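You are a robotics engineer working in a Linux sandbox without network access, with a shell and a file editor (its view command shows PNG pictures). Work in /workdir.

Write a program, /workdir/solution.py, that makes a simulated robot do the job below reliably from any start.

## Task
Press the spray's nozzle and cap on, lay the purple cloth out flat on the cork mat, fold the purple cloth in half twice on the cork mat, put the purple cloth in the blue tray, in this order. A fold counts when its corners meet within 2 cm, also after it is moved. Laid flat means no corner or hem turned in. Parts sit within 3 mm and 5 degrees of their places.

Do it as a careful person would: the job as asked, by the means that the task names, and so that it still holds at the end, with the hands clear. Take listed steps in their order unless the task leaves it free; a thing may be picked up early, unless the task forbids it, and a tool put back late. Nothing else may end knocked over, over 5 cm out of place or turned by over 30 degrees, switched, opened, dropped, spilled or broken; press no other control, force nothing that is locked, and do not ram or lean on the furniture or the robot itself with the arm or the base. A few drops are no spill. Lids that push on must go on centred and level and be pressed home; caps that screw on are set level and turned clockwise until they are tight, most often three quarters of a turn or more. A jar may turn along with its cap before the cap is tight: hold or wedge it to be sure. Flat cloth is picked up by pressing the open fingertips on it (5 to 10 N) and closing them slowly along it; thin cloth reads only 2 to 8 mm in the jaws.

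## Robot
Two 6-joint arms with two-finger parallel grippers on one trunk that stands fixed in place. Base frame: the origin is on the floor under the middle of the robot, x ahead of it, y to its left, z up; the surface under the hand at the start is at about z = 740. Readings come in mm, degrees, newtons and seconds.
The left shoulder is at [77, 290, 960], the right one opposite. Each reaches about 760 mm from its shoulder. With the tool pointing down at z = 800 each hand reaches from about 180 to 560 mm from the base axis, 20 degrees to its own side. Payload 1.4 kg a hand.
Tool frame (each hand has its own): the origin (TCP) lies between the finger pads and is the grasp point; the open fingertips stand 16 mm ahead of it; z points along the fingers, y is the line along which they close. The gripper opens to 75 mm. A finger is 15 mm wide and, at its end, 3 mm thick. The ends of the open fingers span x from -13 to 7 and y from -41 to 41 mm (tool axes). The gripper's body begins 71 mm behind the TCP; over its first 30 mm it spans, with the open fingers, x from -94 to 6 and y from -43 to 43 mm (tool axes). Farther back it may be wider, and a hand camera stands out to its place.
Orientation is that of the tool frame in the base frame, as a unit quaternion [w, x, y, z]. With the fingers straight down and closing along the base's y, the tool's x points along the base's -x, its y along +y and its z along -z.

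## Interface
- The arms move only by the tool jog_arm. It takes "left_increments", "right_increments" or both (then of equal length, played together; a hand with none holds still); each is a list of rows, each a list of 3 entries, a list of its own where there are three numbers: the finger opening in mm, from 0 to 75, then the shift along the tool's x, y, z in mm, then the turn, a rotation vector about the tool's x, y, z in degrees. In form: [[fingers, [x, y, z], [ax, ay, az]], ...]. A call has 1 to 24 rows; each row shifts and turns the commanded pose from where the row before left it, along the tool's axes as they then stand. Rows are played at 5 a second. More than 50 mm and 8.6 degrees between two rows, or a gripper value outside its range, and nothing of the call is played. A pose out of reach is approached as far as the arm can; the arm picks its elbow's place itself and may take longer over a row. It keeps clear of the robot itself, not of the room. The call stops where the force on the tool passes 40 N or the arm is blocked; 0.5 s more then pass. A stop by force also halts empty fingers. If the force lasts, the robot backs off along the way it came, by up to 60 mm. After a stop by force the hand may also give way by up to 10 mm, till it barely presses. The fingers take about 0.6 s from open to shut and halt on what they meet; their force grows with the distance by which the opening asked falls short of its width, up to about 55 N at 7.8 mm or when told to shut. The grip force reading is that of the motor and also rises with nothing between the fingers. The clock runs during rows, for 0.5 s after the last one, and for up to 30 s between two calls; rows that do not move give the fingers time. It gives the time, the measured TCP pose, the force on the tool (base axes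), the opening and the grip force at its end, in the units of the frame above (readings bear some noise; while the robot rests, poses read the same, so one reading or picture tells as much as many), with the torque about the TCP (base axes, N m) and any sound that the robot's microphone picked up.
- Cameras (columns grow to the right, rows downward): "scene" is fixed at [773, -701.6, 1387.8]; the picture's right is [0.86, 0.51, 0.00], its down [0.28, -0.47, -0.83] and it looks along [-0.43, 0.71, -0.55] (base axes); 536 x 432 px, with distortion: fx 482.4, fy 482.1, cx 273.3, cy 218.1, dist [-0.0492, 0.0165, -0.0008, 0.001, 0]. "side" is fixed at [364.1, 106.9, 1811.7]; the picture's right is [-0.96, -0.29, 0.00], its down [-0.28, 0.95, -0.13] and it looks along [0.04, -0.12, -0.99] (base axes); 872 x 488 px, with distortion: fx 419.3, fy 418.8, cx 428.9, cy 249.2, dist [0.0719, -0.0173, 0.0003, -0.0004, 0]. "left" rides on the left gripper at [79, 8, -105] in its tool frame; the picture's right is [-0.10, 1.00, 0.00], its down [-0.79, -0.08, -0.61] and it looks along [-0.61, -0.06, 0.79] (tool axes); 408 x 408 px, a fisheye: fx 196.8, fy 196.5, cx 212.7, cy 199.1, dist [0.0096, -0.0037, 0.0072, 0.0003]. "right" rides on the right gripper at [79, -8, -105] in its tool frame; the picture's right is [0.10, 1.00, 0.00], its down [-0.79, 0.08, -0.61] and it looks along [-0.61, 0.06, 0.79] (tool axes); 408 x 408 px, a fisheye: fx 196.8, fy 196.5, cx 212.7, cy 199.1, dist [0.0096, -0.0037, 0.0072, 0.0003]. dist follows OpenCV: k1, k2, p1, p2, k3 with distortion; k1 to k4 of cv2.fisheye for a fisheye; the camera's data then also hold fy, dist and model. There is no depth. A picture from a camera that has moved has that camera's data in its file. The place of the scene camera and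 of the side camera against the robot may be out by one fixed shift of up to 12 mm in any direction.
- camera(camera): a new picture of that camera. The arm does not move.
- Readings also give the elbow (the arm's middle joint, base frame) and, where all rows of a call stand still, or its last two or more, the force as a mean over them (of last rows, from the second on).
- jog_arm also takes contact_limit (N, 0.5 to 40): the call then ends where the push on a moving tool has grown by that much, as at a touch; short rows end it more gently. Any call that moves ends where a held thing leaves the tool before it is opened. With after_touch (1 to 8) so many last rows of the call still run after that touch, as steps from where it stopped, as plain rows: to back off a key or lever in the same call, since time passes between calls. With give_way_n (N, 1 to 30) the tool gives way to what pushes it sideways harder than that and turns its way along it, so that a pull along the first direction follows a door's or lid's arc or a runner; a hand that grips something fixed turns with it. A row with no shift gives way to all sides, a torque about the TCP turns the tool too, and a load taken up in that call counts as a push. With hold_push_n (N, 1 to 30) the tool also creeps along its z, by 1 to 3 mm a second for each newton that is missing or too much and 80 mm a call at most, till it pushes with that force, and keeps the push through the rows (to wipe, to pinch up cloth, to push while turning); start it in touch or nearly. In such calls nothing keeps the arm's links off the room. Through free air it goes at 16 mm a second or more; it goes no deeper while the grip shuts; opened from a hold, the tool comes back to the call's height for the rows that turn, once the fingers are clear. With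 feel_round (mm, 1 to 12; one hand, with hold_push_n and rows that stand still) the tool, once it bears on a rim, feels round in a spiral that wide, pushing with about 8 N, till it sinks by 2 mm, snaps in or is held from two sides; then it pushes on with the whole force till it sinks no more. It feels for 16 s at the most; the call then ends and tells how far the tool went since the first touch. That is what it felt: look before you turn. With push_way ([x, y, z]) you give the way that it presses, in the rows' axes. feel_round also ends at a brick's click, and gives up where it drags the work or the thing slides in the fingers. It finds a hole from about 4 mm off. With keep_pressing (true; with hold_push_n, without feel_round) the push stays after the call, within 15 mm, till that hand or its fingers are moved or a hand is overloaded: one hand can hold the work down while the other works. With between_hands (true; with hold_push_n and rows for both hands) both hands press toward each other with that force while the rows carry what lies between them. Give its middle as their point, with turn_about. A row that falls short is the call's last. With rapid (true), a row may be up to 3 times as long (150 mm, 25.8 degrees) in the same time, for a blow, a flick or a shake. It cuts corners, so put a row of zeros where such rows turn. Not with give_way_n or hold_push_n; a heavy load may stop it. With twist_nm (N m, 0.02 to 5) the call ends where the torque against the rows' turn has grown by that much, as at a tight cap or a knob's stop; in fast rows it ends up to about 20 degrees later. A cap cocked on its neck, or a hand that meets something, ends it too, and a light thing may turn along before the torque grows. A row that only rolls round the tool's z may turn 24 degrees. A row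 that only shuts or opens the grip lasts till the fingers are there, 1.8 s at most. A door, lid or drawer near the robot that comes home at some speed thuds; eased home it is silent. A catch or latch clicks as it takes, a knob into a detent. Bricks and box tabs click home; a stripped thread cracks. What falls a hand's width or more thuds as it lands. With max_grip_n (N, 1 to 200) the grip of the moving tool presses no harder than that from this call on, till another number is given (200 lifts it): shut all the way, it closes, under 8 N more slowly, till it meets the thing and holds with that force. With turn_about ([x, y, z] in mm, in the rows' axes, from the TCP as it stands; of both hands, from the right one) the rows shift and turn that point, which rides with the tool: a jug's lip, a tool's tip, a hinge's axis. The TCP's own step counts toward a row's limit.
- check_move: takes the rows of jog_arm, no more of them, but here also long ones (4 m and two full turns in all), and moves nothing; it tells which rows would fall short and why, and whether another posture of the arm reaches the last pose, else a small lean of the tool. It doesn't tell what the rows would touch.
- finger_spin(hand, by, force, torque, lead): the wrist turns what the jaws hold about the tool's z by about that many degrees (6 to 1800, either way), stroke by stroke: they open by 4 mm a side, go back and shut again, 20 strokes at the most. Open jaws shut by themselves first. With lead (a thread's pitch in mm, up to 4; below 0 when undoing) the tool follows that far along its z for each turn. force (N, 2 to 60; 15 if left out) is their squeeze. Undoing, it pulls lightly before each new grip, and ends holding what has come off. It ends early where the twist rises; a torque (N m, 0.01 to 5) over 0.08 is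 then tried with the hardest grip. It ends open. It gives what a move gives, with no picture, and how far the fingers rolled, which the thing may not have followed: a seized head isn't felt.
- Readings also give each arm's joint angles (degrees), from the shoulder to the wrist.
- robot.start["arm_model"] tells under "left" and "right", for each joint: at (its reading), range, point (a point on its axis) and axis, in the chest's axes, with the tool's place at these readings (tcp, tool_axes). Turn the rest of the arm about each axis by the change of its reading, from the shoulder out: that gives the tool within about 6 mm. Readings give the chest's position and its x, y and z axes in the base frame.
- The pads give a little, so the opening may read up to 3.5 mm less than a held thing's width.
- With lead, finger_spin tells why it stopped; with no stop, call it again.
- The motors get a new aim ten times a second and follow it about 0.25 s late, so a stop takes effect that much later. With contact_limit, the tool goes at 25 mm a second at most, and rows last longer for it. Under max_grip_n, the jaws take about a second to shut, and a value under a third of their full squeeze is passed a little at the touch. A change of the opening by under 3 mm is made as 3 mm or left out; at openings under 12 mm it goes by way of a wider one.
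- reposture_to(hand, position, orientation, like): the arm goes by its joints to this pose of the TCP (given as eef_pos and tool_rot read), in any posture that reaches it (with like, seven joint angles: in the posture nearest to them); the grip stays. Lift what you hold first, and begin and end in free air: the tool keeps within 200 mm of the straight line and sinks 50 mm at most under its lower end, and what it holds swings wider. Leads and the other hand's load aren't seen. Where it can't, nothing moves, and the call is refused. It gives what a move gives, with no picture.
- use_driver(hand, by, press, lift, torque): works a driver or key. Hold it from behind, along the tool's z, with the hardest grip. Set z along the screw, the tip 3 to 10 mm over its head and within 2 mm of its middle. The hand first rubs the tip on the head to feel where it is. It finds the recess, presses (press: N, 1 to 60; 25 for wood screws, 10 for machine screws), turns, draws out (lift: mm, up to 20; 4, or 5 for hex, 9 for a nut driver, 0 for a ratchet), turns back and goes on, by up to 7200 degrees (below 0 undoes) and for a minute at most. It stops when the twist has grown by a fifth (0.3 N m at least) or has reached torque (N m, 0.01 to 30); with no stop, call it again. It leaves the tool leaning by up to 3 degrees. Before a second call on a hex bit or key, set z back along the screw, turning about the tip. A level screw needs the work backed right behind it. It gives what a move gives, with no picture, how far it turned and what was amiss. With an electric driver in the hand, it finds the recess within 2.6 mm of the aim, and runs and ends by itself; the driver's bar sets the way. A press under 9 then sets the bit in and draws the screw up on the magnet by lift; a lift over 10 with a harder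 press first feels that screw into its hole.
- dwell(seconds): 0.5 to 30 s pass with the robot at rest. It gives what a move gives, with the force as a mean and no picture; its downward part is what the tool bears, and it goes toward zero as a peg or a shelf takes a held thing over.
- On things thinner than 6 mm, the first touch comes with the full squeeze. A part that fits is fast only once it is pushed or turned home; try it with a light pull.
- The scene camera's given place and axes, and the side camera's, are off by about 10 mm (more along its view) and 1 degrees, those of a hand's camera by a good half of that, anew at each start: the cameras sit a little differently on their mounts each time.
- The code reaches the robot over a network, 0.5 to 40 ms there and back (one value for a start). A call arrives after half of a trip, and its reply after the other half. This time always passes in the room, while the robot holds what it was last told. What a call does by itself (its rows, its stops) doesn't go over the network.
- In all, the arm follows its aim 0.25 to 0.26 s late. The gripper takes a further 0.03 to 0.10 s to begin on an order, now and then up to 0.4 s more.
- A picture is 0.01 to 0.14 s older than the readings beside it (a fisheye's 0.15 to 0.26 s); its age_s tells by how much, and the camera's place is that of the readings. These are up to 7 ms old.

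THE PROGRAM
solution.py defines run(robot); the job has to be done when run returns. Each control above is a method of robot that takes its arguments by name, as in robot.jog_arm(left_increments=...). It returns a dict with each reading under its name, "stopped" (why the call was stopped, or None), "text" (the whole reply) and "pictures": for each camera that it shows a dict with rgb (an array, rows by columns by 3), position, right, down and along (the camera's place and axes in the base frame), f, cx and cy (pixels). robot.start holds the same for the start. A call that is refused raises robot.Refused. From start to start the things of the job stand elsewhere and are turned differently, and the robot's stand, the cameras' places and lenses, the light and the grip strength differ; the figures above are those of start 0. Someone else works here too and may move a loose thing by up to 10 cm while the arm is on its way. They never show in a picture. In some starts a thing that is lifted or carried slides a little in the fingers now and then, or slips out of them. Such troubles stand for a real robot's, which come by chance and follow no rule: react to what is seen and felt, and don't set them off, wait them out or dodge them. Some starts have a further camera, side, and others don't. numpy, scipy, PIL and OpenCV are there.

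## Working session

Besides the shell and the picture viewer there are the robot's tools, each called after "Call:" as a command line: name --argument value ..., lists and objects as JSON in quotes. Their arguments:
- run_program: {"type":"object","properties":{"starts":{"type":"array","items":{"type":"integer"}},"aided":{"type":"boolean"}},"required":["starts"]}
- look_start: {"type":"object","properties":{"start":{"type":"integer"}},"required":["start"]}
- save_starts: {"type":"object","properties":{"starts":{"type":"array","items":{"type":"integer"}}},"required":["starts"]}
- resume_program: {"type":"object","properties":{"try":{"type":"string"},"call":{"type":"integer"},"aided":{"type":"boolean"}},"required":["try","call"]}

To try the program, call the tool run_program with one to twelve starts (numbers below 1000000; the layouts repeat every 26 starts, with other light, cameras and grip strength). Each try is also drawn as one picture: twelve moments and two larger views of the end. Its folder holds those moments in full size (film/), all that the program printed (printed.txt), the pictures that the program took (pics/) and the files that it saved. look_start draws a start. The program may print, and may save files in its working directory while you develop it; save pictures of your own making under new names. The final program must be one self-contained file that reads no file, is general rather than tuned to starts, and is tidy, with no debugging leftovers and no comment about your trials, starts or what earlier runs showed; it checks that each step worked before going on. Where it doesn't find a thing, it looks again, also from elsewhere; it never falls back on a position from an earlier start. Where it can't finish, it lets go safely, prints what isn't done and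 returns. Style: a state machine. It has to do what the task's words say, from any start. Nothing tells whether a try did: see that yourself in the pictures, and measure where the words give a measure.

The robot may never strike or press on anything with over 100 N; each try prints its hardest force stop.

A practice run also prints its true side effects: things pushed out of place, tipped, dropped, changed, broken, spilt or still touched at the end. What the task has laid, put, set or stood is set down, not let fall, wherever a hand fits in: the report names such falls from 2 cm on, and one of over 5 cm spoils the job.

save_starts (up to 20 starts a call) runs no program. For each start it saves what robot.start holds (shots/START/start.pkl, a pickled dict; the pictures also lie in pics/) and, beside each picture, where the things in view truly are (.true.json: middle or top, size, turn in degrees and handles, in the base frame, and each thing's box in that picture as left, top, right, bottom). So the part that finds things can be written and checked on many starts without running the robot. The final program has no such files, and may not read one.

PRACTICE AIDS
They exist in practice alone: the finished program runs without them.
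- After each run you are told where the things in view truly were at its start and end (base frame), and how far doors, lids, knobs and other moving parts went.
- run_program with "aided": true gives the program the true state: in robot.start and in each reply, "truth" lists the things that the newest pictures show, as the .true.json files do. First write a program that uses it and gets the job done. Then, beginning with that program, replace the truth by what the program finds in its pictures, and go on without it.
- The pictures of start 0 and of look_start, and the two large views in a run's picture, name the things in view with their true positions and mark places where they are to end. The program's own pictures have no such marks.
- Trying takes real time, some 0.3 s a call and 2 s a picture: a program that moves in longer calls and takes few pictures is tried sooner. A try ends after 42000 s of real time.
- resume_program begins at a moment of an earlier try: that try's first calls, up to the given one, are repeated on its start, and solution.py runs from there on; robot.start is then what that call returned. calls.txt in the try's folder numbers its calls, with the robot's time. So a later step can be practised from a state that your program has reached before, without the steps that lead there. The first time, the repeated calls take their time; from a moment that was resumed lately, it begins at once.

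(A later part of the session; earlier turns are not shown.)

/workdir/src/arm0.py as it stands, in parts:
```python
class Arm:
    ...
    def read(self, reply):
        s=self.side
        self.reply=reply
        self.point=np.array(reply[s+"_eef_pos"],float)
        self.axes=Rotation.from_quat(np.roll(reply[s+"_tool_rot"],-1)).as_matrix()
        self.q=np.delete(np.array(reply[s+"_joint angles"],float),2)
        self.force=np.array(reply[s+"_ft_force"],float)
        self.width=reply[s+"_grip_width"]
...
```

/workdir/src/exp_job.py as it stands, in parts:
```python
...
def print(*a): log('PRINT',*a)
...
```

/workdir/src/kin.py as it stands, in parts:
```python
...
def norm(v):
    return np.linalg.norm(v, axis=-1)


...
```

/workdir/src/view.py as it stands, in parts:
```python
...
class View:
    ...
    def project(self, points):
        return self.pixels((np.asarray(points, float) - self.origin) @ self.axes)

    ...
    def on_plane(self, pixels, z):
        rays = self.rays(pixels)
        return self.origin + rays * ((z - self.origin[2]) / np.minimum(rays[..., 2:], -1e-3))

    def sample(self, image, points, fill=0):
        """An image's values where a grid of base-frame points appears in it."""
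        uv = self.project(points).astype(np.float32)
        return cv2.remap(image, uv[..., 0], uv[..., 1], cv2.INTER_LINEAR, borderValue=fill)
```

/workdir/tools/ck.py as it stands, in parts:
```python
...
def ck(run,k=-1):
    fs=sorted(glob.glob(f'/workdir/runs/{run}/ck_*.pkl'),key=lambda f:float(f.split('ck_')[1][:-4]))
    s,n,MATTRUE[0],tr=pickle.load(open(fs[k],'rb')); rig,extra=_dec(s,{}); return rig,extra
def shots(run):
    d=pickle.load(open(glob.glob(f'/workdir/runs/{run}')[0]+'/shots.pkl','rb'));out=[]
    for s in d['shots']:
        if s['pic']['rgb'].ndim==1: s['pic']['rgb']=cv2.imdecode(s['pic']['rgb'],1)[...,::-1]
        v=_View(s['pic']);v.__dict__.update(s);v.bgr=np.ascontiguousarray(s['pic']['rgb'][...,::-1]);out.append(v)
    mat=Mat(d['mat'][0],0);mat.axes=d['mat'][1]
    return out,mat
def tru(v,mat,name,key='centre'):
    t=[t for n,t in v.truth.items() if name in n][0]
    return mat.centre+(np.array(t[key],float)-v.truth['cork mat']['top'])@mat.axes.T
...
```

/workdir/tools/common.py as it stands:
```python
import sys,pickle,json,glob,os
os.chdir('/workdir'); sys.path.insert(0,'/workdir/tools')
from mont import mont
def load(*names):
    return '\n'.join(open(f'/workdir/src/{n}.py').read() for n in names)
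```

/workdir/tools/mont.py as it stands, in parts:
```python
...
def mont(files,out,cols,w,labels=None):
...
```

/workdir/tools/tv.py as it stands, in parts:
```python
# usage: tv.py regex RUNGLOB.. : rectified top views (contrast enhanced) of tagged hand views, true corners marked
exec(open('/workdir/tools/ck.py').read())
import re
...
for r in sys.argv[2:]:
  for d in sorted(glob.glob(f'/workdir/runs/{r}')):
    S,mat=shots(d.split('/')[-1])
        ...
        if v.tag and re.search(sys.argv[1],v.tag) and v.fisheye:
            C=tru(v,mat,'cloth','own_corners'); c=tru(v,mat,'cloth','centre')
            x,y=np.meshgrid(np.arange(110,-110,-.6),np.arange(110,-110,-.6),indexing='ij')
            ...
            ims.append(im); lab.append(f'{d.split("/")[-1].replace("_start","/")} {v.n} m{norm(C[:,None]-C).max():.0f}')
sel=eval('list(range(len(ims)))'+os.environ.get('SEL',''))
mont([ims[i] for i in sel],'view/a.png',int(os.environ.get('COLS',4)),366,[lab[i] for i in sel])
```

```bash
cd /workdir && cat tools/ck.py; cat > tools/cv.py <<'EOF'
# usage: cv.py regex RUNGLOB.. : rectified, contrast-stretched close views round the true corner nearest the hand
exec(open('/workdir/tools/ck.py').read())
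import re
ims=[];lab=[]
for r in sys.argv[2:]:
  for d in sorted(glob.glob(f'/workdir/runs/{r}')):
    S,mat=shots(d.split('/')[-1])
    for v in S:
        if v.tag and re.search(sys.argv[1],v.tag) and v.fisheye:
            C=tru(v,mat,'cloth','own_corners'); c=C[norm(C-v.origin).argmin()]
            near=C[norm(C-c)<60]; c=near.mean(0)
            if len(near)!=int(os.environ.get('NC',2)): continue
            x,y=np.meshgrid(np.arange(40,-80,-.4),np.arange(60,-60,-.4),indexing='ij')
            g=np.dstack([x+c[0],y+c[1],0*x+748]); im=v.sample(v.bgr,g).astype(float)
            pur=(im[...,0]+im[...,2])/2-im[...,1]>12
            m=np.median(im[pur].mean(-1)) if pur.any() else 100
            im=np.uint8(np.clip((im/m-0.45)*230,0,255))
            for p,z in zip(v.on_plane(v.project(near),748),near[:,2]): cv2.circle(im,(int((c[1]+60-p[1])/.4),int((c[0]+40-p[0])/.4)),2,(0,255,0) if z==near[:,2].max() else (0,0,255),-1)
            ims.append(im); lab.append(f'{d.split("/")[-1].replace("_start","/")} {v.n} {v.tag}')
sel=eval('list(range(len(ims)))'+os.environ.get('SEL',''))
print(len(ims))
mont([ims[i] for i in sel],'view/a.png',int(os.environ.get('COLS',5)),300,[lab[i] for i in sel])
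EOF
SEL='[:20]' tools/py tools/cv.py 'nudged' '116_*'
```

```text
from common import *
import os
_cwd=os.getcwd(); os.chdir('/tmp'); exec(open('/workdir/solution.py').read()); os.chdir(_cwd)
def log(*a): print(*[np.round(x,2) if isinstance(x,float) else x for x in a])
def ck(run,k=-1):
    fs=sorted(glob.glob(f'/workdir/runs/{run}/ck_*.pkl'),key=lambda f:float(f.split('ck_')[1][:-4]))
    s,n,MATTRUE[0],tr=pickle.load(open(fs[k],'rb')); rig,extra=_dec(s,{}); return rig,extra
def shots(run):
    d=pickle.load(open(glob.glob(f'/workdir/runs/{run}')[0]+'/shots.pkl','rb'));out=[]
    for s in d['shots']:
        if s['pic']['rgb'].ndim==1: s['pic']['rgb']=cv2.imdecode(s['pic']['rgb'],1)[...,::-1]
        v=_View(s['pic']);v.__dict__.update(s);v.bgr=np.ascontiguousarray(s['pic']['rgb'][...,::-1]);out.append(v)
    mat=Mat(d['mat'][0],0);mat.axes=d['mat'][1]
    return out,mat
def tru(v,mat,name,key='centre'):
    t=[t for n,t in v.truth.items() if name in n][0]
    return mat.centre+(np.array(t[key],float)-v.truth['cork mat']['top'])@mat.axes.T
def over(v,part,col,im,k=3):
    for p in v.project(part.contour(v)[0]): cv2.circle(im,tuple(np.int32((p+.5)*k)),1,col,-1)
def crop(v,parts,half=70,k=3):
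    im=cv2.resize(v.bgr,None,fx=k,fy=k,interpolation=cv2.INTER_CUBIC)
    for p,c in zip(parts,[(0,0,255),(0,255,0),(255,0,0)]): over(v,p,c,im,k)
    u,w=np.int32(v.project(parts[0].centre)*k); im=cv2.copyMakeBorder(im,*[half*k]*4,0)
    return im[w:w+2*half*k,u:u+2*half*k].copy()Traceback (most recent call last):
  File "/workdir/tools/cv.py", line 21, in <module>
    print(len(ims))
    ~~~~~^^^^^^^^^^
  File "<string>", line 2526, in print
  File "<string>", line 4, in log
  File "<string>", line 2526, in print
  File "<string>", line 4, in log
  File "<string>", line 2526, in print
  File "<string>", line 4, in log
  File "<string>", line 2526, in print
  File "<string>", line 4, in log
  File "<string>", line 2526, in print
  File "<string>", line 4, in log
  File "<string>", line 2526, in print
  File "<string>", line 4, in log
  File "<string>", line 2526, in print
  File "<string>", line 4, in log
  File "<string>", line 2526, in print
  File "<string>", line 4, in log
  File "<string>", line 2526, in print
  File "<string>", line 4, in log
  File "<string>", line 2526, in print
  File "<string>", line 4, in log
  File "<string>", line 2526, in print
  File "<string>", line 4, in log
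  File "<string>", line 2526, in print
  File "<string>", line 4, in log
  File "<string>", line 2526, in print
  File "<string>", line 4, in log
  File "<string>", line 2526, in print
  File "<string>", line 4, in log
  File "<string>", line 2526, in print
  File "<string>", line 4, in log
  File "<string>", line 2526, in print
  File "<string>", line 4, in log
  File "<string>", line 2526, in print
  File "<string>", line 4, in log
  File "<string>", line 2526, in print
  File "<string>", line 4, in log
  File "<string>", line 2526, in print
  File "<string>", line 4, in log
  File "<string>", line 2526, in print
  File "<string>", line 4, in log
  File "<string>", line 2526, in print
  File "<string>", line 4, in log
  File "<string>", line 2526, in print
  File "<string>", line 4, in log
  File "<string>", line 2526, in print
  File "<string>", line 4, in log
  File "<string>", line 2526, in print
  File "<string>", line 4, in log
  File "<string>", line 2526, in print
  File "<string>", line 4, in log
  File "<string>", line 2526, in print
  File "<string>", line 4, in log
  File "<string>", line 2526, in print
  File "<string>", line 4, in log
  File "<string>", line 2526, in print
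  File "<string>", line 4, in log
  File "<string>", line 2526, in print
  File "<string>", line 4, in log
  File "<string>", line 2526, in print
  File "<string>", line 4, in log
  File "<string>", line 2526, in print
  File "<string>", line 4, in log
  File "<string>", line 2526, in print
  File "<string>", line 4, in log
  File "<string>", line 2526, in print
  File "<string>", line 4, in log
  File "<string>", line 2526, in print
  File "<string>", line 4, in log
  File "<string>", line 2526, in print
  File "<string>", line 4, in log
  File "<string>", line 2526, in print
  File "<string>", line 4, in log
  File "<string>", line 2526, in print
  File "<string>", line 4, in log
  File "<string>", line 2526, in print
  File "<string>", line 4, in log
  File "<string>", line 2526, in print
  File "<string>", line 4, in log
  File "<string>", line 2526, in print
  File "<string>", line 4, in log
  File "<string>", line 2526, in print
  File "<string>", line 4, in log
  File "<string>", line 2526, in print
  File "<string>", line 4, in log
  File "<string>", line 2526, in print
  File "<string>", line 4, in log
  File "<string>", line 2526, in print
  File "<string>", line 4, in log
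  File "<string>", line 2526, in print
  File "<string>", line 4, in log
  File "<string>", line 2526, in print
  File "<string>", line 4, in log
  File "<string>", line 2526, in print
  File "<string>", line 4, in log
  File "<string>", line 2526, in print
  File "<string>", line 4, in log
  File "<string>", line 2526, in print
  File "<string>", line 4, in log
  File "<string>", line 2526, in print
  File "<string>", line 4, in log
  File "<string>", line 2526, in print
  File "<string>", line 4, in log
  File "<string>", line 2526, in print
  File "<string>", line 4, in log
  File "<string>", line 2526, in print
  File "<string>", line 4, in log
  File "<string>", line 2526, in print
  File "<string>", line 4, in log
  File "<string>", line 2526, in print
  File "<string>", line 4, in log
  File "<string>", line 2526, in print
  File "<string>", line 4, in log
  File "<string>", line 2526, in print
  File "<string>", line 4, in log
  File "<string>", line 2526, in print
  File "<string>", line 4, in log
  File "<string>", line 2526, in print
  File "<string>", line 4, in log
  File "<string>", line 2526, in print
  File "<string>", line 4, in log
  File "<string>", line 2526, in print
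  File "<string>", line 4, in log
  File "<string>", line 2526, in print
  File "<string>", line 4, in log
  File "<string>", line 2526, in print
  File "<string>", line 4, in log
  File "<string>", line 2526, in print
  File "<string>", line 4, in log
  File "<string>", line 2526, in print
  File "<string>", line 4, in log
  File "<string>", line 2526, in print
  File "<string>", line 4, in log
  File "<string>", line 2526, in print
  File "<string>", line 4, in log
  File "<string>", line 2526, in print
  File "<string>", line 4, in log
  File "<string>", line 2526, in print
  File "<string>", line 4, in log
  File "<string>", line 2526, in print
  File "<string>", line 4, in log
  File "<string>", line 2526, in print
  File "<string>", line 4, in log
  File "<string>", line 2526, in print
  File "<string>", line 4, in log
  File "<string>", line 2526, in print
  File "<string>", line 4, in log
  File "<string>", line 2526, in print
  File "<string>", line 4, in log
  File "<string>", line 2526, in print
  File "<string>", line 4, in log
  File "<string>", line 2526, in print
  File "<string>", line 4, in log
  File "<string>", line 2526, in print
  File "<string>", line 4, in log
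  File "<string>", line 2526, in print
  File "<string>", line 4, in log
  File "<string>", line 2526, in print
  File "<string>", line 4, in log
  File "<string>", line 2526, in print
  File "<string>", line 4, in log
  File "<string>", line 2526, in print
  File "<string>", line 4, in log
  File "<string>", line 2526, in print
  File "<string>", line 4, in log
  File "<string>", line 2526, in print
  File "<string>", line 4, in log
  File "<string>", line 2526, in print
  File "<string>", line 4, in log
  File "<string>", line 2526, in print
  File "<string>", line 4, in log
  File "<string>", line 2526, in print
  File "<string>", line 4, in log
  File "<string>", line 2526, in print
  File "<string>", line 4, in log
  File "<string>", line 2526, in print
  File "<string>", line 4, in log
  File "<string>", line 2526, in print
  File "<string>", line 4, in log
  File "<string>", line 2526, in print
  File "<string>", line 4, in log
  File "<string>", line 2526, in print
  File "<string>", line 4, in log
  File "<string>", line 2526, in print
  File "<string>", line 4, in log
  File "<string>", line 2526, in print
  File "<string>", line 4, in log
  File "<string>", line 2526, in print
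  File "<string>", line 4, in log
  File "<string>", line 2526, in print
  File "<string>", line 4, in log
  File "<string>", line 2526, in print
  File "<string>", line 4, in log
  File "<string>", line 2526, in print
  File "<string>", line 4, in log
  File "<string>", line 2526, in print
  File "<string>", line 4, in log
  File "<string>", line 2526, in print
  File "<string>", line 4, in log
  File "<string>", line 2526, in print
  File "<string>", line 4, in log
  File "<string>", line 2526, in print
  File "<string>", line 4, in log
  File "<string>", line 2526, in print
  File "<string>", line 4, in log
  File "<string>", line 2526, in print
  File "<string>", line 4, in log
  File "<string>", line 2526, in print
  File "<string>", line 4, in log
  File "<string>", line 2526, in print
  File "<string>", line 4, in log
  File "<string>", line 2526, in print
  File "<string>", line 4, in log
  File "<string>", line 2526, in print
  File "<string>", line 4, in log
  File "<string>", line 2526, in print
  File "<string>", line 4, in log
  File "<string>", line 2526, in print
  File "<string>", line 4, in log
  File "<string>", line 2526, in print
  File "<string>", line 4, in log
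  File "<string>", line 2526, in print
  File "<string>", line 4, in log
  File "<string>", line 2526, in print
  File "<string>", line 4, in log
  File "<string>", line 2526, in print
  File "<string>", line 4, in log
  File "<string>", line 2526, in print
  File "<string>", line 4, in log
  File "<string>", line 2526, in print
  File "<string>", line 4, in log
  File "<string>", line 2526, in print
  File "<string>", line 4, in log
  File "<string>", line 2526, in print
  File "<string>", line 4, in log
  File "<string>", line 2526, in print
  File "<string>", line 4, in log
  File "<string>", line 2526, in print
  File "<string>", line 4, in log
  File "<string>", line 2526, in print
  File "<string>", line 4, in log
  File "<string>", line 2526, in print
  File "<string>", line 4, in log
  File "<string>", line 2526, in print
  File "<string>", line 4, in log
  File "<string>", line 2526, in print
  File "<string>", line 4, in log
  File "<string>", line 2526, in print
  File "<string>", line 4, in log
  File "<string>", line 2526, in print
  File "<string>", line 4, in log
  File "<string>", line 2526, in print
  File "<string>", line 4, in log
  File "<string>", line 2526, in print
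  File "<string>", line 4, in log
  File "<string>", line 2526, in print
  File "<string>", line 4, in log
  File "<string>", line 2526, in print
  File "<string>", line 4, in log
  File "<string>", line 2526, in print
  File "<string>", line 4, in log
  File "<string>", line 2526, in print
  File "<string>", line 4, in log
  File "<string>", line 2526, in print
  File "<string>", line 4, in log
  File "<string>", line 2526, in print
  File "<string>", line 4, in log
  File "<string>", line 2526, in print
  File "<string>", line 4, in log
  File "<string>", line 2526, in print
  File "<string>", line 4, in log
  File "<string>", line 2526, in print
  File "<string>", line 4, in log
  File "<string>", line 2526, in print
  File "<string>", line 4, in log
  File "<string>", line 2526, in print
  File "<string>", line 4, in log
  File "<string>", line 2526, in print
  File "<string>", line 4, in log
  File "<string>", line 2526, in print
  File "<string>", line 4, in log
  File "<string>", line 2526, in print
  File "<string>", line 4, in log
  File "<string>", line 2526, in print
  File "<string>", line 4, in log
  File "<string>", line 2526, in print
  File "<string>", line 4, in log
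  File "<string>", line 2526, in print
  File "<string>", line 4, in log
  File "<string>", line 2526, in print
  File "<string>", line 4, in log
  File "<string>", line 2526, in print
  File "<string>", line 4, in log
  File "<string>", line 2526, in print
  File "<string>", line 4, in log
  File "<string>", line 2526, in print
  File "<string>", line 4, in log
  File "<string>", line 2526, in print
  File "<string>", line 4, in log
  File "<string>", line 2526, in print
  File "<string>", line 4, in log
  File "<string>", line 2526, in print
  File "<string>", line 4, in log
  File "<string>", line 2526, in print
  File "<string>", line 4, in log
  File "<string>", line 2526, in print
  File "<string>", line 4, in log
  File "<string>", line 2526, in print
  File "<string>", line 4, in log
  File "<string>", line 2526, in print
  File "<string>", line 4, in log
  File "<string>", line 2526, in print
  File "<string>", line 4, in log
  File "<string>", line 2526, in print
  File "<string>", line 4, in log
  File "<string>", line 2526, in print
  File "<string>", line 4, in log
  File "<string>", line 2526, in print
  File "<string>", line 4, in log
  File "<string>", line 2526, in print
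  File "<string>", line 4, in log
  File "<string>", line 2526, in print
  File "<string>", line 4, in log
  File "<string>", line 2526, in print
  File "<string>", line 4, in log
  File "<string>", line 2526, in print
  File "<string>", line 4, in log
  File "<string>", line 2526, in print
  File "<string>", line 4, in log
  File "<string>", line 2526, in print
  File "<string>", line 4, in log
  File "<string>", line 2526, in print
  File "<string>", line 4, in log
  File "<string>", line 2526, in print
  File "<string>", line 4, in log
  File "<string>", line 2526, in print
  File "<string>", line 4, in log
  File "<string>", line 2526, in print
  File "<string>", line 4, in log
  File "<string>", line 2526, in print
  File "<string>", line 4, in log
  File "<string>", line 2526, in print
  File "<string>", line 4, in log
  File "<string>", line 2526, in print
  File "<string>", line 4, in log
  File "<string>", line 2526, in print
  File "<string>", line 4, in log
  File "<string>", line 2526, in print
  File "<string>", line 4, in log
  File "<string>", line 2526, in print
  File "<string>", line 4, in log
  File "<string>", line 2526, in print
  File "<string>", line 4, in log
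  File "<string>", line 2526, in print
  File "<string>", line 4, in log
  File "<string>", line 2526, in print
  File "<string>", line 4, in log
  File "<string>", line 2526, in print
  File "<string>", line 4, in log
  File "<string>", line 2526, in print
  File "<string>", line 4, in log
  File "<string>", line 2526, in print
  File "<string>", line 4, in log
  File "<string>", line 2526, in print
  File "<string>", line 4, in log
  File "<string>", line 2526, in print
  File "<string>", line 4, in log
  File "<string>", line 2526, in print
  File "<string>", line 4, in log
  File "<string>", line 2526, in print
  File "<string>", line 4, in log
  File "<string>", line 2526, in print
  File "<string>", line 4, in log
  File "<string>", line 2526, in print
  File "<string>", line 4, in log
  File "<string>", line 2526, in print
  File "<string>", line 4, in log
  File "<string>", line 2526, in print
  File "<string>", line 4, in log
  File "<string>", line 2526, in print
  File "<string>", line 4, in log
  File "<string>", line 2526, in print
  File "<string>", line 4, in log
  File "<string>", line 2526, in print
  File "<string>", line 4, in log
  File "<string>", line 2526, in print
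  File "<string>", line 4, in log
  File "<string>", line 2526, in print
  File "<string>", line 4, in log
< truncated lines 393-613 >
  File "<string>", line 4, in log
  File "<string>", line 2526, in print
  File "<string>", line 4, in log
  File "<string>", line 2526, in print
  File "<string>", line 4, in log
  File "<string>", line 2526, in print
  File "<string>", line 4, in log
  File "<string>", line 2526, in print
  File "<string>", line 4, in log
  File "<string>", line 2526, in print
  File "<string>", line 4, in log
  File "<string>", line 2526, in print
  File "<string>", line 4, in log
  File "<string>", line 2526, in print
  File "<string>", line 4, in log
  File "<string>", line 2526, in print
  File "<string>", line 4, in log
  File "<string>", line 2526, in print
  File "<string>", line 4, in log
  File "<string>", line 2526, in print
  File "<string>", line 4, in log
  File "<string>", line 2526, in print
  File "<string>", line 4, in log
  File "<string>", line 2526, in print
  File "<string>", line 4, in log
  File "<string>", line 2526, in print
  File "<string>", line 4, in log
  File "<string>", line 2526, in print
  File "<string>", line 4, in log
  File "<string>", line 2526, in print
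  File "<string>", line 4, in log
  File "<string>", line 2526, in print
  File "<string>", line 4, in log
  File "<string>", line 2526, in print
  File "<string>", line 4, in log
  File "<string>", line 2526, in print
  File "<string>", line 4, in log
  File "<string>", line 2526, in print
  File "<string>", line 4, in log
  File "<string>", line 2526, in print
  File "<string>", line 4, in log
  File "<string>", line 2526, in print
  File "<string>", line 4, in log
  File "<string>", line 2526, in print
  File "<string>", line 4, in log
  File "<string>", line 2526, in print
  File "<string>", line 4, in log
  File "<string>", line 2526, in print
  File "<string>", line 4, in log
  File "<string>", line 2526, in print
  File "<string>", line 4, in log
  File "<string>", line 2526, in print
  File "<string>", line 4, in log
  File "<string>", line 2526, in print
  File "<string>", line 4, in log
  File "<string>", line 2526, in print
  File "<string>", line 4, in log
  File "<string>", line 2526, in print
  File "<string>", line 4, in log
  File "<string>", line 2526, in print
  File "<string>", line 4, in log
  File "<string>", line 2526, in print
  File "<string>", line 4, in log
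  File "<string>", line 2526, in print
  File "<string>", line 4, in log
  File "<string>", line 2526, in print
  File "<string>", line 4, in log
  File "<string>", line 2526, in print
  File "<string>", line 4, in log
  File "<string>", line 2526, in print
  File "<string>", line 4, in log
  File "<string>", line 2526, in print
  File "<string>", line 4, in log
  File "<string>", line 2526, in print
  File "<string>", line 4, in log
  File "<string>", line 2526, in print
  File "<string>", line 4, in log
  File "<string>", line 2526, in print
  File "<string>", line 4, in log
  File "<string>", line 2526, in print
  File "<string>", line 4, in log
  File "<string>", line 2526, in print
  File "<string>", line 4, in log
  File "<string>", line 2526, in print
  File "<string>", line 4, in log
  File "<string>", line 2526, in print
  File "<string>", line 4, in log
  File "<string>", line 2526, in print
  File "<string>", line 4, in log
  File "<string>", line 2526, in print
  File "<string>", line 4, in log
  File "<string>", line 2526, in print
  File "<string>", line 4, in log
  File "<string>", line 2526, in print
  File "<string>", line 4, in log
  File "<string>", line 2526, in print
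  File "<string>", line 4, in log
  File "<string>", line 2526, in print
  File "<string>", line 4, in log
  File "<string>", line 2526, in print
  File "<string>", line 4, in log
  File "<string>", line 2526, in print
  File "<string>", line 4, in log
  File "<string>", line 2526, in print
  File "<string>", line 4, in log
  File "<string>", line 2526, in print
  File "<string>", line 4, in log
  File "<string>", line 2526, in print
  File "<string>", line 4, in log
  File "<string>", line 2526, in print
  File "<string>", line 4, in log
  File "<string>", line 2526, in print
  File "<string>", line 4, in log
  File "<string>", line 2526, in print
  File "<string>", line 4, in log
  File "<string>", line 2526, in print
  File "<string>", line 4, in log
  File "<string>", line 2526, in print
  File "<string>", line 4, in log
  File "<string>", line 2526, in print
  File "<string>", line 4, in log
  File "<string>", line 2526, in print
  File "<string>", line 4, in log
  File "<string>", line 2526, in print
  File "<string>", line 4, in log
  File "<string>", line 2526, in print
  File "<string>", line 4, in log
  File "<string>", line 2526, in print
  File "<string>", line 4, in log
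  File "<string>", line 2526, in print
  File "<string>", line 4, in log
  File "<string>", line 2526, in print
  File "<string>", line 4, in log
  File "<string>", line 2526, in print
  File "<string>", line 4, in log
  File "<string>", line 2526, in print
  File "<string>", line 4, in log
  File "<string>", line 2526, in print
  File "<string>", line 4, in log
  File "<string>", line 2526, in print
  File "<string>", line 4, in log
  File "<string>", line 2526, in print
  File "<string>", line 4, in log
  File "<string>", line 2526, in print
  File "<string>", line 4, in log
  File "<string>", line 2526, in print
  File "<string>", line 4, in log
  File "<string>", line 2526, in print
  File "<string>", line 4, in log
  File "<string>", line 2526, in print
  File "<string>", line 4, in log
  File "<string>", line 2526, in print
  File "<string>", line 4, in log
  File "<string>", line 2526, in print
  File "<string>", line 4, in log
  File "<string>", line 2526, in print
  File "<string>", line 4, in log
  File "<string>", line 2526, in print
  File "<string>", line 4, in log
  File "<string>", line 2526, in print
  File "<string>", line 4, in log
  File "<string>", line 2526, in print
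  File "<string>", line 4, in log
  File "<string>", line 2526, in print
  File "<string>", line 4, in log
  File "<string>", line 2526, in print
  File "<string>", line 4, in log
  File "<string>", line 2526, in print
  File "<string>", line 4, in log
  File "<string>", line 2526, in print
  File "<string>", line 4, in log
  File "<string>", line 2526, in print
  File "<string>", line 4, in log
  File "<string>", line 2526, in print
  File "<string>", line 4, in log
  File "<string>", line 2526, in print
  File "<string>", line 4, in log
  File "<string>", line 2526, in print
  File "<string>", line 4, in log
  File "<string>", line 2526, in print
  File "<string>", line 4, in log
  File "<string>", line 2526, in print
  File "<string>", line 4, in log
  File "<string>", line 2526, in print
  File "<string>", line 4, in log
  File "<string>", line 2526, in print
  File "<string>", line 4, in log
  File "<string>", line 2526, in print
  File "<string>", line 4, in log
  File "<string>", line 2526, in print
  File "<string>", line 4, in log
  File "<string>", line 2526, in print
  File "<string>", line 4, in log
  File "<string>", line 2526, in print
  File "<string>", line 4, in log
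  File "<string>", line 2526, in print
  File "<string>", line 4, in log
  File "<string>", line 2526, in print
  File "<string>", line 4, in log
  File "<string>", line 2526, in print
  File "<string>", line 4, in log
  File "<string>", line 2526, in print
  File "<string>", line 4, in log
  File "<string>", line 2526, in print
  File "<string>", line 4, in log
  File "<string>", line 2526, in print
  File "<string>", line 4, in log
  File "<string>", line 2526, in print
  File "<string>", line 4, in log
  File "<string>", line 2526, in print
  File "<string>", line 4, in log
  File "<string>", line 2526, in print
  File "<string>", line 4, in log
  File "<string>", line 2526, in print
  File "<string>", line 4, in log
  File "<string>", line 2526, in print
  File "<string>", line 4, in log
  File "<string>", line 2526, in print
  File "<string>", line 4, in log
  File "<string>", line 2526, in print
  File "<string>", line 4, in log
  File "<string>", line 2526, in print
  File "<string>", line 4, in log
  File "<string>", line 2526, in print
  File "<string>", line 4, in log
  File "<string>", line 2526, in print
  File "<string>", line 4, in log
  File "<string>", line 2526, in print
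  File "<string>", line 4, in log
  File "<string>", line 2526, in print
  File "<string>", line 4, in log
  File "<string>", line 2526, in print
  File "<string>", line 4, in log
  File "<string>", line 2526, in print
  File "<string>", line 4, in log
  File "<string>", line 2526, in print
  File "<string>", line 4, in log
  File "<string>", line 2526, in print
  File "<string>", line 4, in log
  File "<string>", line 2526, in print
  File "<string>", line 4, in log
  File "<string>", line 2526, in print
  File "<string>", line 4, in log
  File "<string>", line 2526, in print
  File "<string>", line 4, in log
  File "<string>", line 2526, in print
  File "<string>", line 4, in log
  File "<string>", line 2526, in print
  File "<string>", line 4, in log
  File "<string>", line 2526, in print
  File "<string>", line 4, in log
  File "<string>", line 2526, in print
  File "<string>", line 4, in log
  File "<string>", line 2526, in print
  File "<string>", line 4, in log
  File "<string>", line 2526, in print
  File "<string>", line 4, in log
  File "<string>", line 2526, in print
  File "<string>", line 4, in log
  File "<string>", line 2526, in print
  File "<string>", line 4, in log
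  File "<string>", line 2526, in print
  File "<string>", line 4, in log
  File "<string>", line 2526, in print
  File "<string>", line 4, in log
  File "<string>", line 2526, in print
  File "<string>", line 4, in log
  File "<string>", line 2526, in print
  File "<string>", line 4, in log
  File "<string>", line 2526, in print
  File "<string>", line 4, in log
  File "<string>", line 2526, in print
  File "<string>", line 4, in log
  File "<string>", line 2526, in print
  File "<string>", line 4, in log
  File "<string>", line 2526, in print
  File "<string>", line 4, in log
  File "<string>", line 2526, in print
  File "<string>", line 4, in log
  File "<string>", line 2526, in print
  File "<string>", line 4, in log
  File "<string>", line 2526, in print
  File "<string>", line 4, in log
  File "<string>", line 2526, in print
  File "<string>", line 4, in log
  File "<string>", line 2526, in print
  File "<string>", line 4, in log
  File "<string>", line 2526, in print
  File "<string>", line 4, in log
  File "<string>", line 2526, in print
  File "<string>", line 4, in log
  File "<string>", line 2526, in print
  File "<string>", line 4, in log
  File "<string>", line 2526, in print
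  File "<string>", line 4, in log
  File "<string>", line 2526, in print
  File "<string>", line 4, in log
  File "<string>", line 2526, in print
  File "<string>", line 4, in log
  File "<string>", line 2526, in print
  File "<string>", line 4, in log
  File "<string>", line 2526, in print
  File "<string>", line 4, in log
  File "<string>", line 2526, in print
  File "<string>", line 4, in log
  File "<string>", line 2526, in print
  File "<string>", line 4, in log
  File "<string>", line 2526, in print
  File "<string>", line 4, in log
  File "<string>", line 2526, in print
  File "<string>", line 4, in log
  File "<string>", line 2526, in print
  File "<string>", line 4, in log
  File "<string>", line 2526, in print
  File "<string>", line 4, in log
  File "<string>", line 2526, in print
  File "<string>", line 4, in log
  File "<string>", line 2526, in print
  File "<string>", line 4, in log
  File "<string>", line 2526, in print
  File "<string>", line 4, in log
  File "<string>", line 2526, in print
  File "<string>", line 4, in log
  File "<string>", line 2526, in print
  File "<string>", line 4, in log
  File "<string>", line 2526, in print
  File "<string>", line 4, in log
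  File "<string>", line 2526, in print
  File "<string>", line 4, in log
  File "<string>", line 2526, in print
  File "<string>", line 4, in log
  File "<string>", line 2526, in print
  File "<string>", line 4, in log
  File "<string>", line 2526, in print
  File "<string>", line 4, in log
  File "<string>", line 2526, in print
  File "<string>", line 4, in log
  File "<string>", line 2526, in print
  File "<string>", line 4, in log
  File "<string>", line 2526, in print
  File "<string>", line 4, in log
  File "<string>", line 2526, in print
  File "<string>", line 4, in log
  File "<string>", line 2526, in print
  File "<string>", line 4, in log
  File "<string>", line 2526, in print
  File "<string>", line 4, in log
  File "<string>", line 2526, in print
  File "<string>", line 4, in log
  File "<string>", line 2526, in print
  File "<string>", line 4, in log
  File "<string>", line 2526, in print
  File "<string>", line 4, in log
  File "<string>", line 2526, in print
  File "<string>", line 4, in log
  File "<string>", line 2526, in print
  File "<string>", line 4, in log
  File "<string>", line 2526, in print
  File "<string>", line 4, in log
  File "<string>", line 2526, in print
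  File "<string>", line 4, in log
  File "<string>", line 2526, in print
  File "<string>", line 4, in log
  File "<string>", line 2526, in print
  File "<string>", line 4, in log
  File "<string>", line 2526, in print
  File "<string>", line 4, in log
  File "<string>", line 2526, in print
  File "<string>", line 4, in log
  File "<string>", line 2526, in print
  File "<string>", line 4, in log
  File "<string>", line 2526, in print
  File "<string>", line 4, in log
  File "<string>", line 2526, in print
  File "<string>", line 4, in log
  File "<string>", line 2526, in print
  File "<string>", line 4, in log
  File "<string>", line 2526, in print
  File "<string>", line 4, in log
  File "<string>", line 2526, in print
  File "<string>", line 4, in log
  File "<string>", line 2526, in print
  File "<string>", line 4, in log
  File "<string>", line 2526, in print
  File "<string>", line 4, in log
  File "<string>", line 2526, in print
  File "<string>", line 4, in log
  File "<string>", line 2526, in print
  File "<string>", line 4, in log
  File "<string>", line 2526, in print
RecursionError: maximum recursion depth exceeded
```

View /workdir/view/a.png

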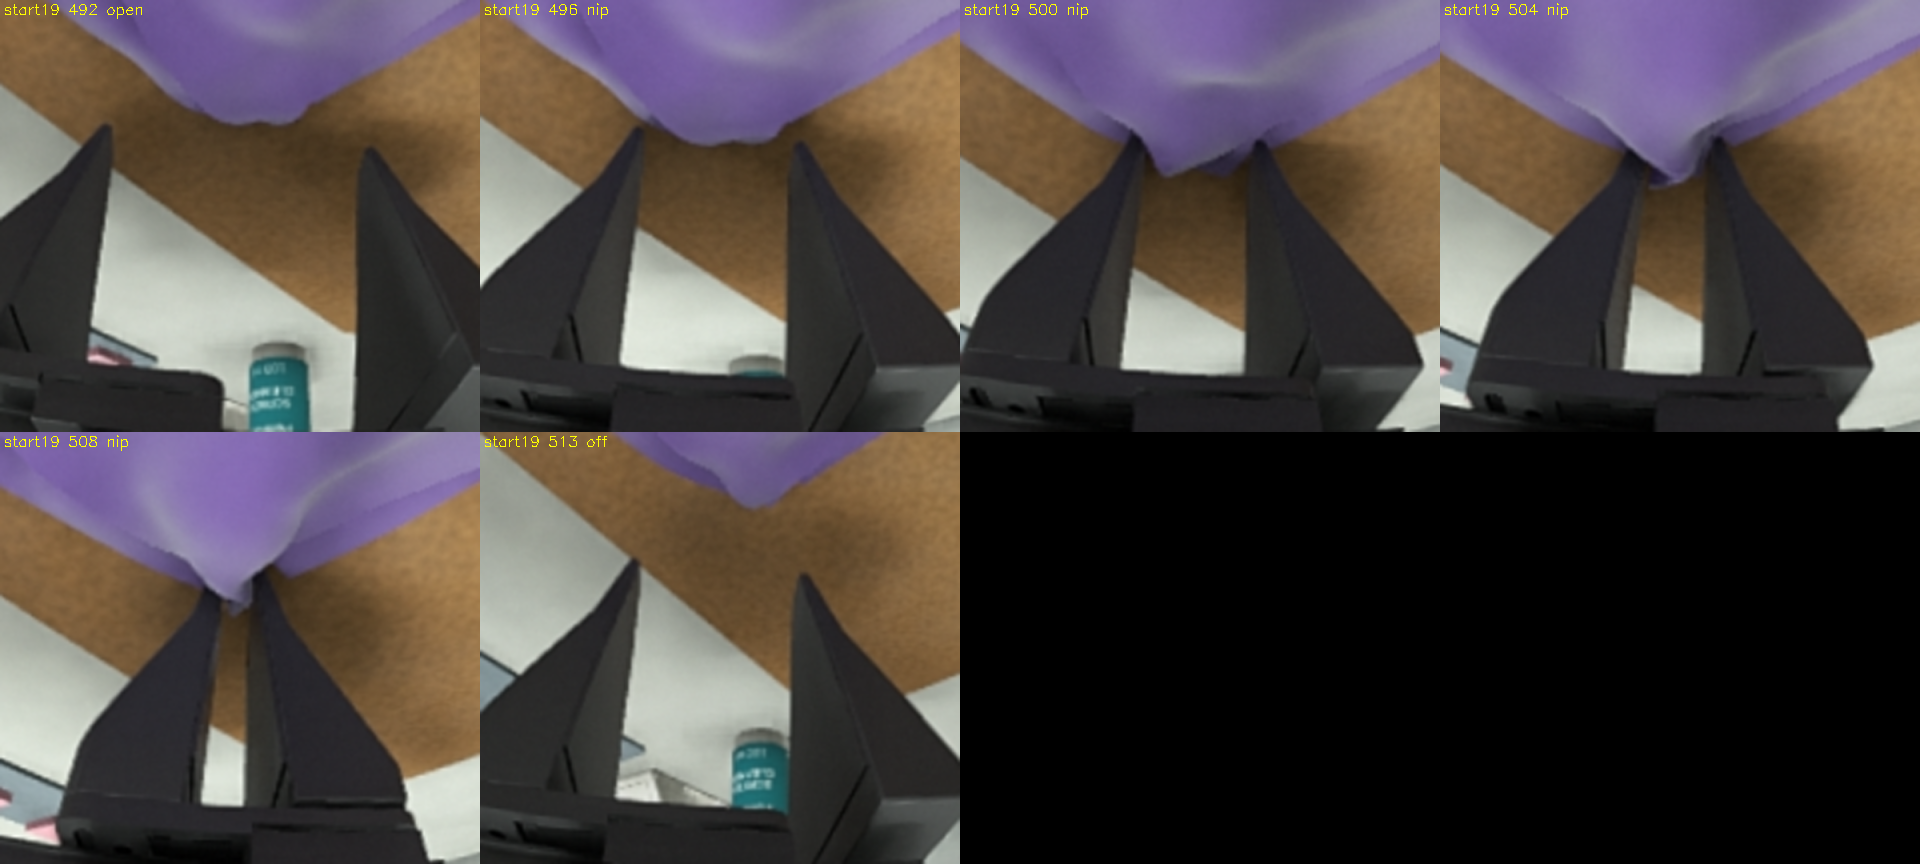

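```bash
cd /workdir && sed -i 's/^def log(\*a): print/print=builtins.print; sys.tracebacklimit=6\ndef log(*a): print/' tools/ck.py && SEL='[:20]' tools/py tools/cv.py 'nudged' '116_*' 2>&1 | tail -5
```

```text
22
```

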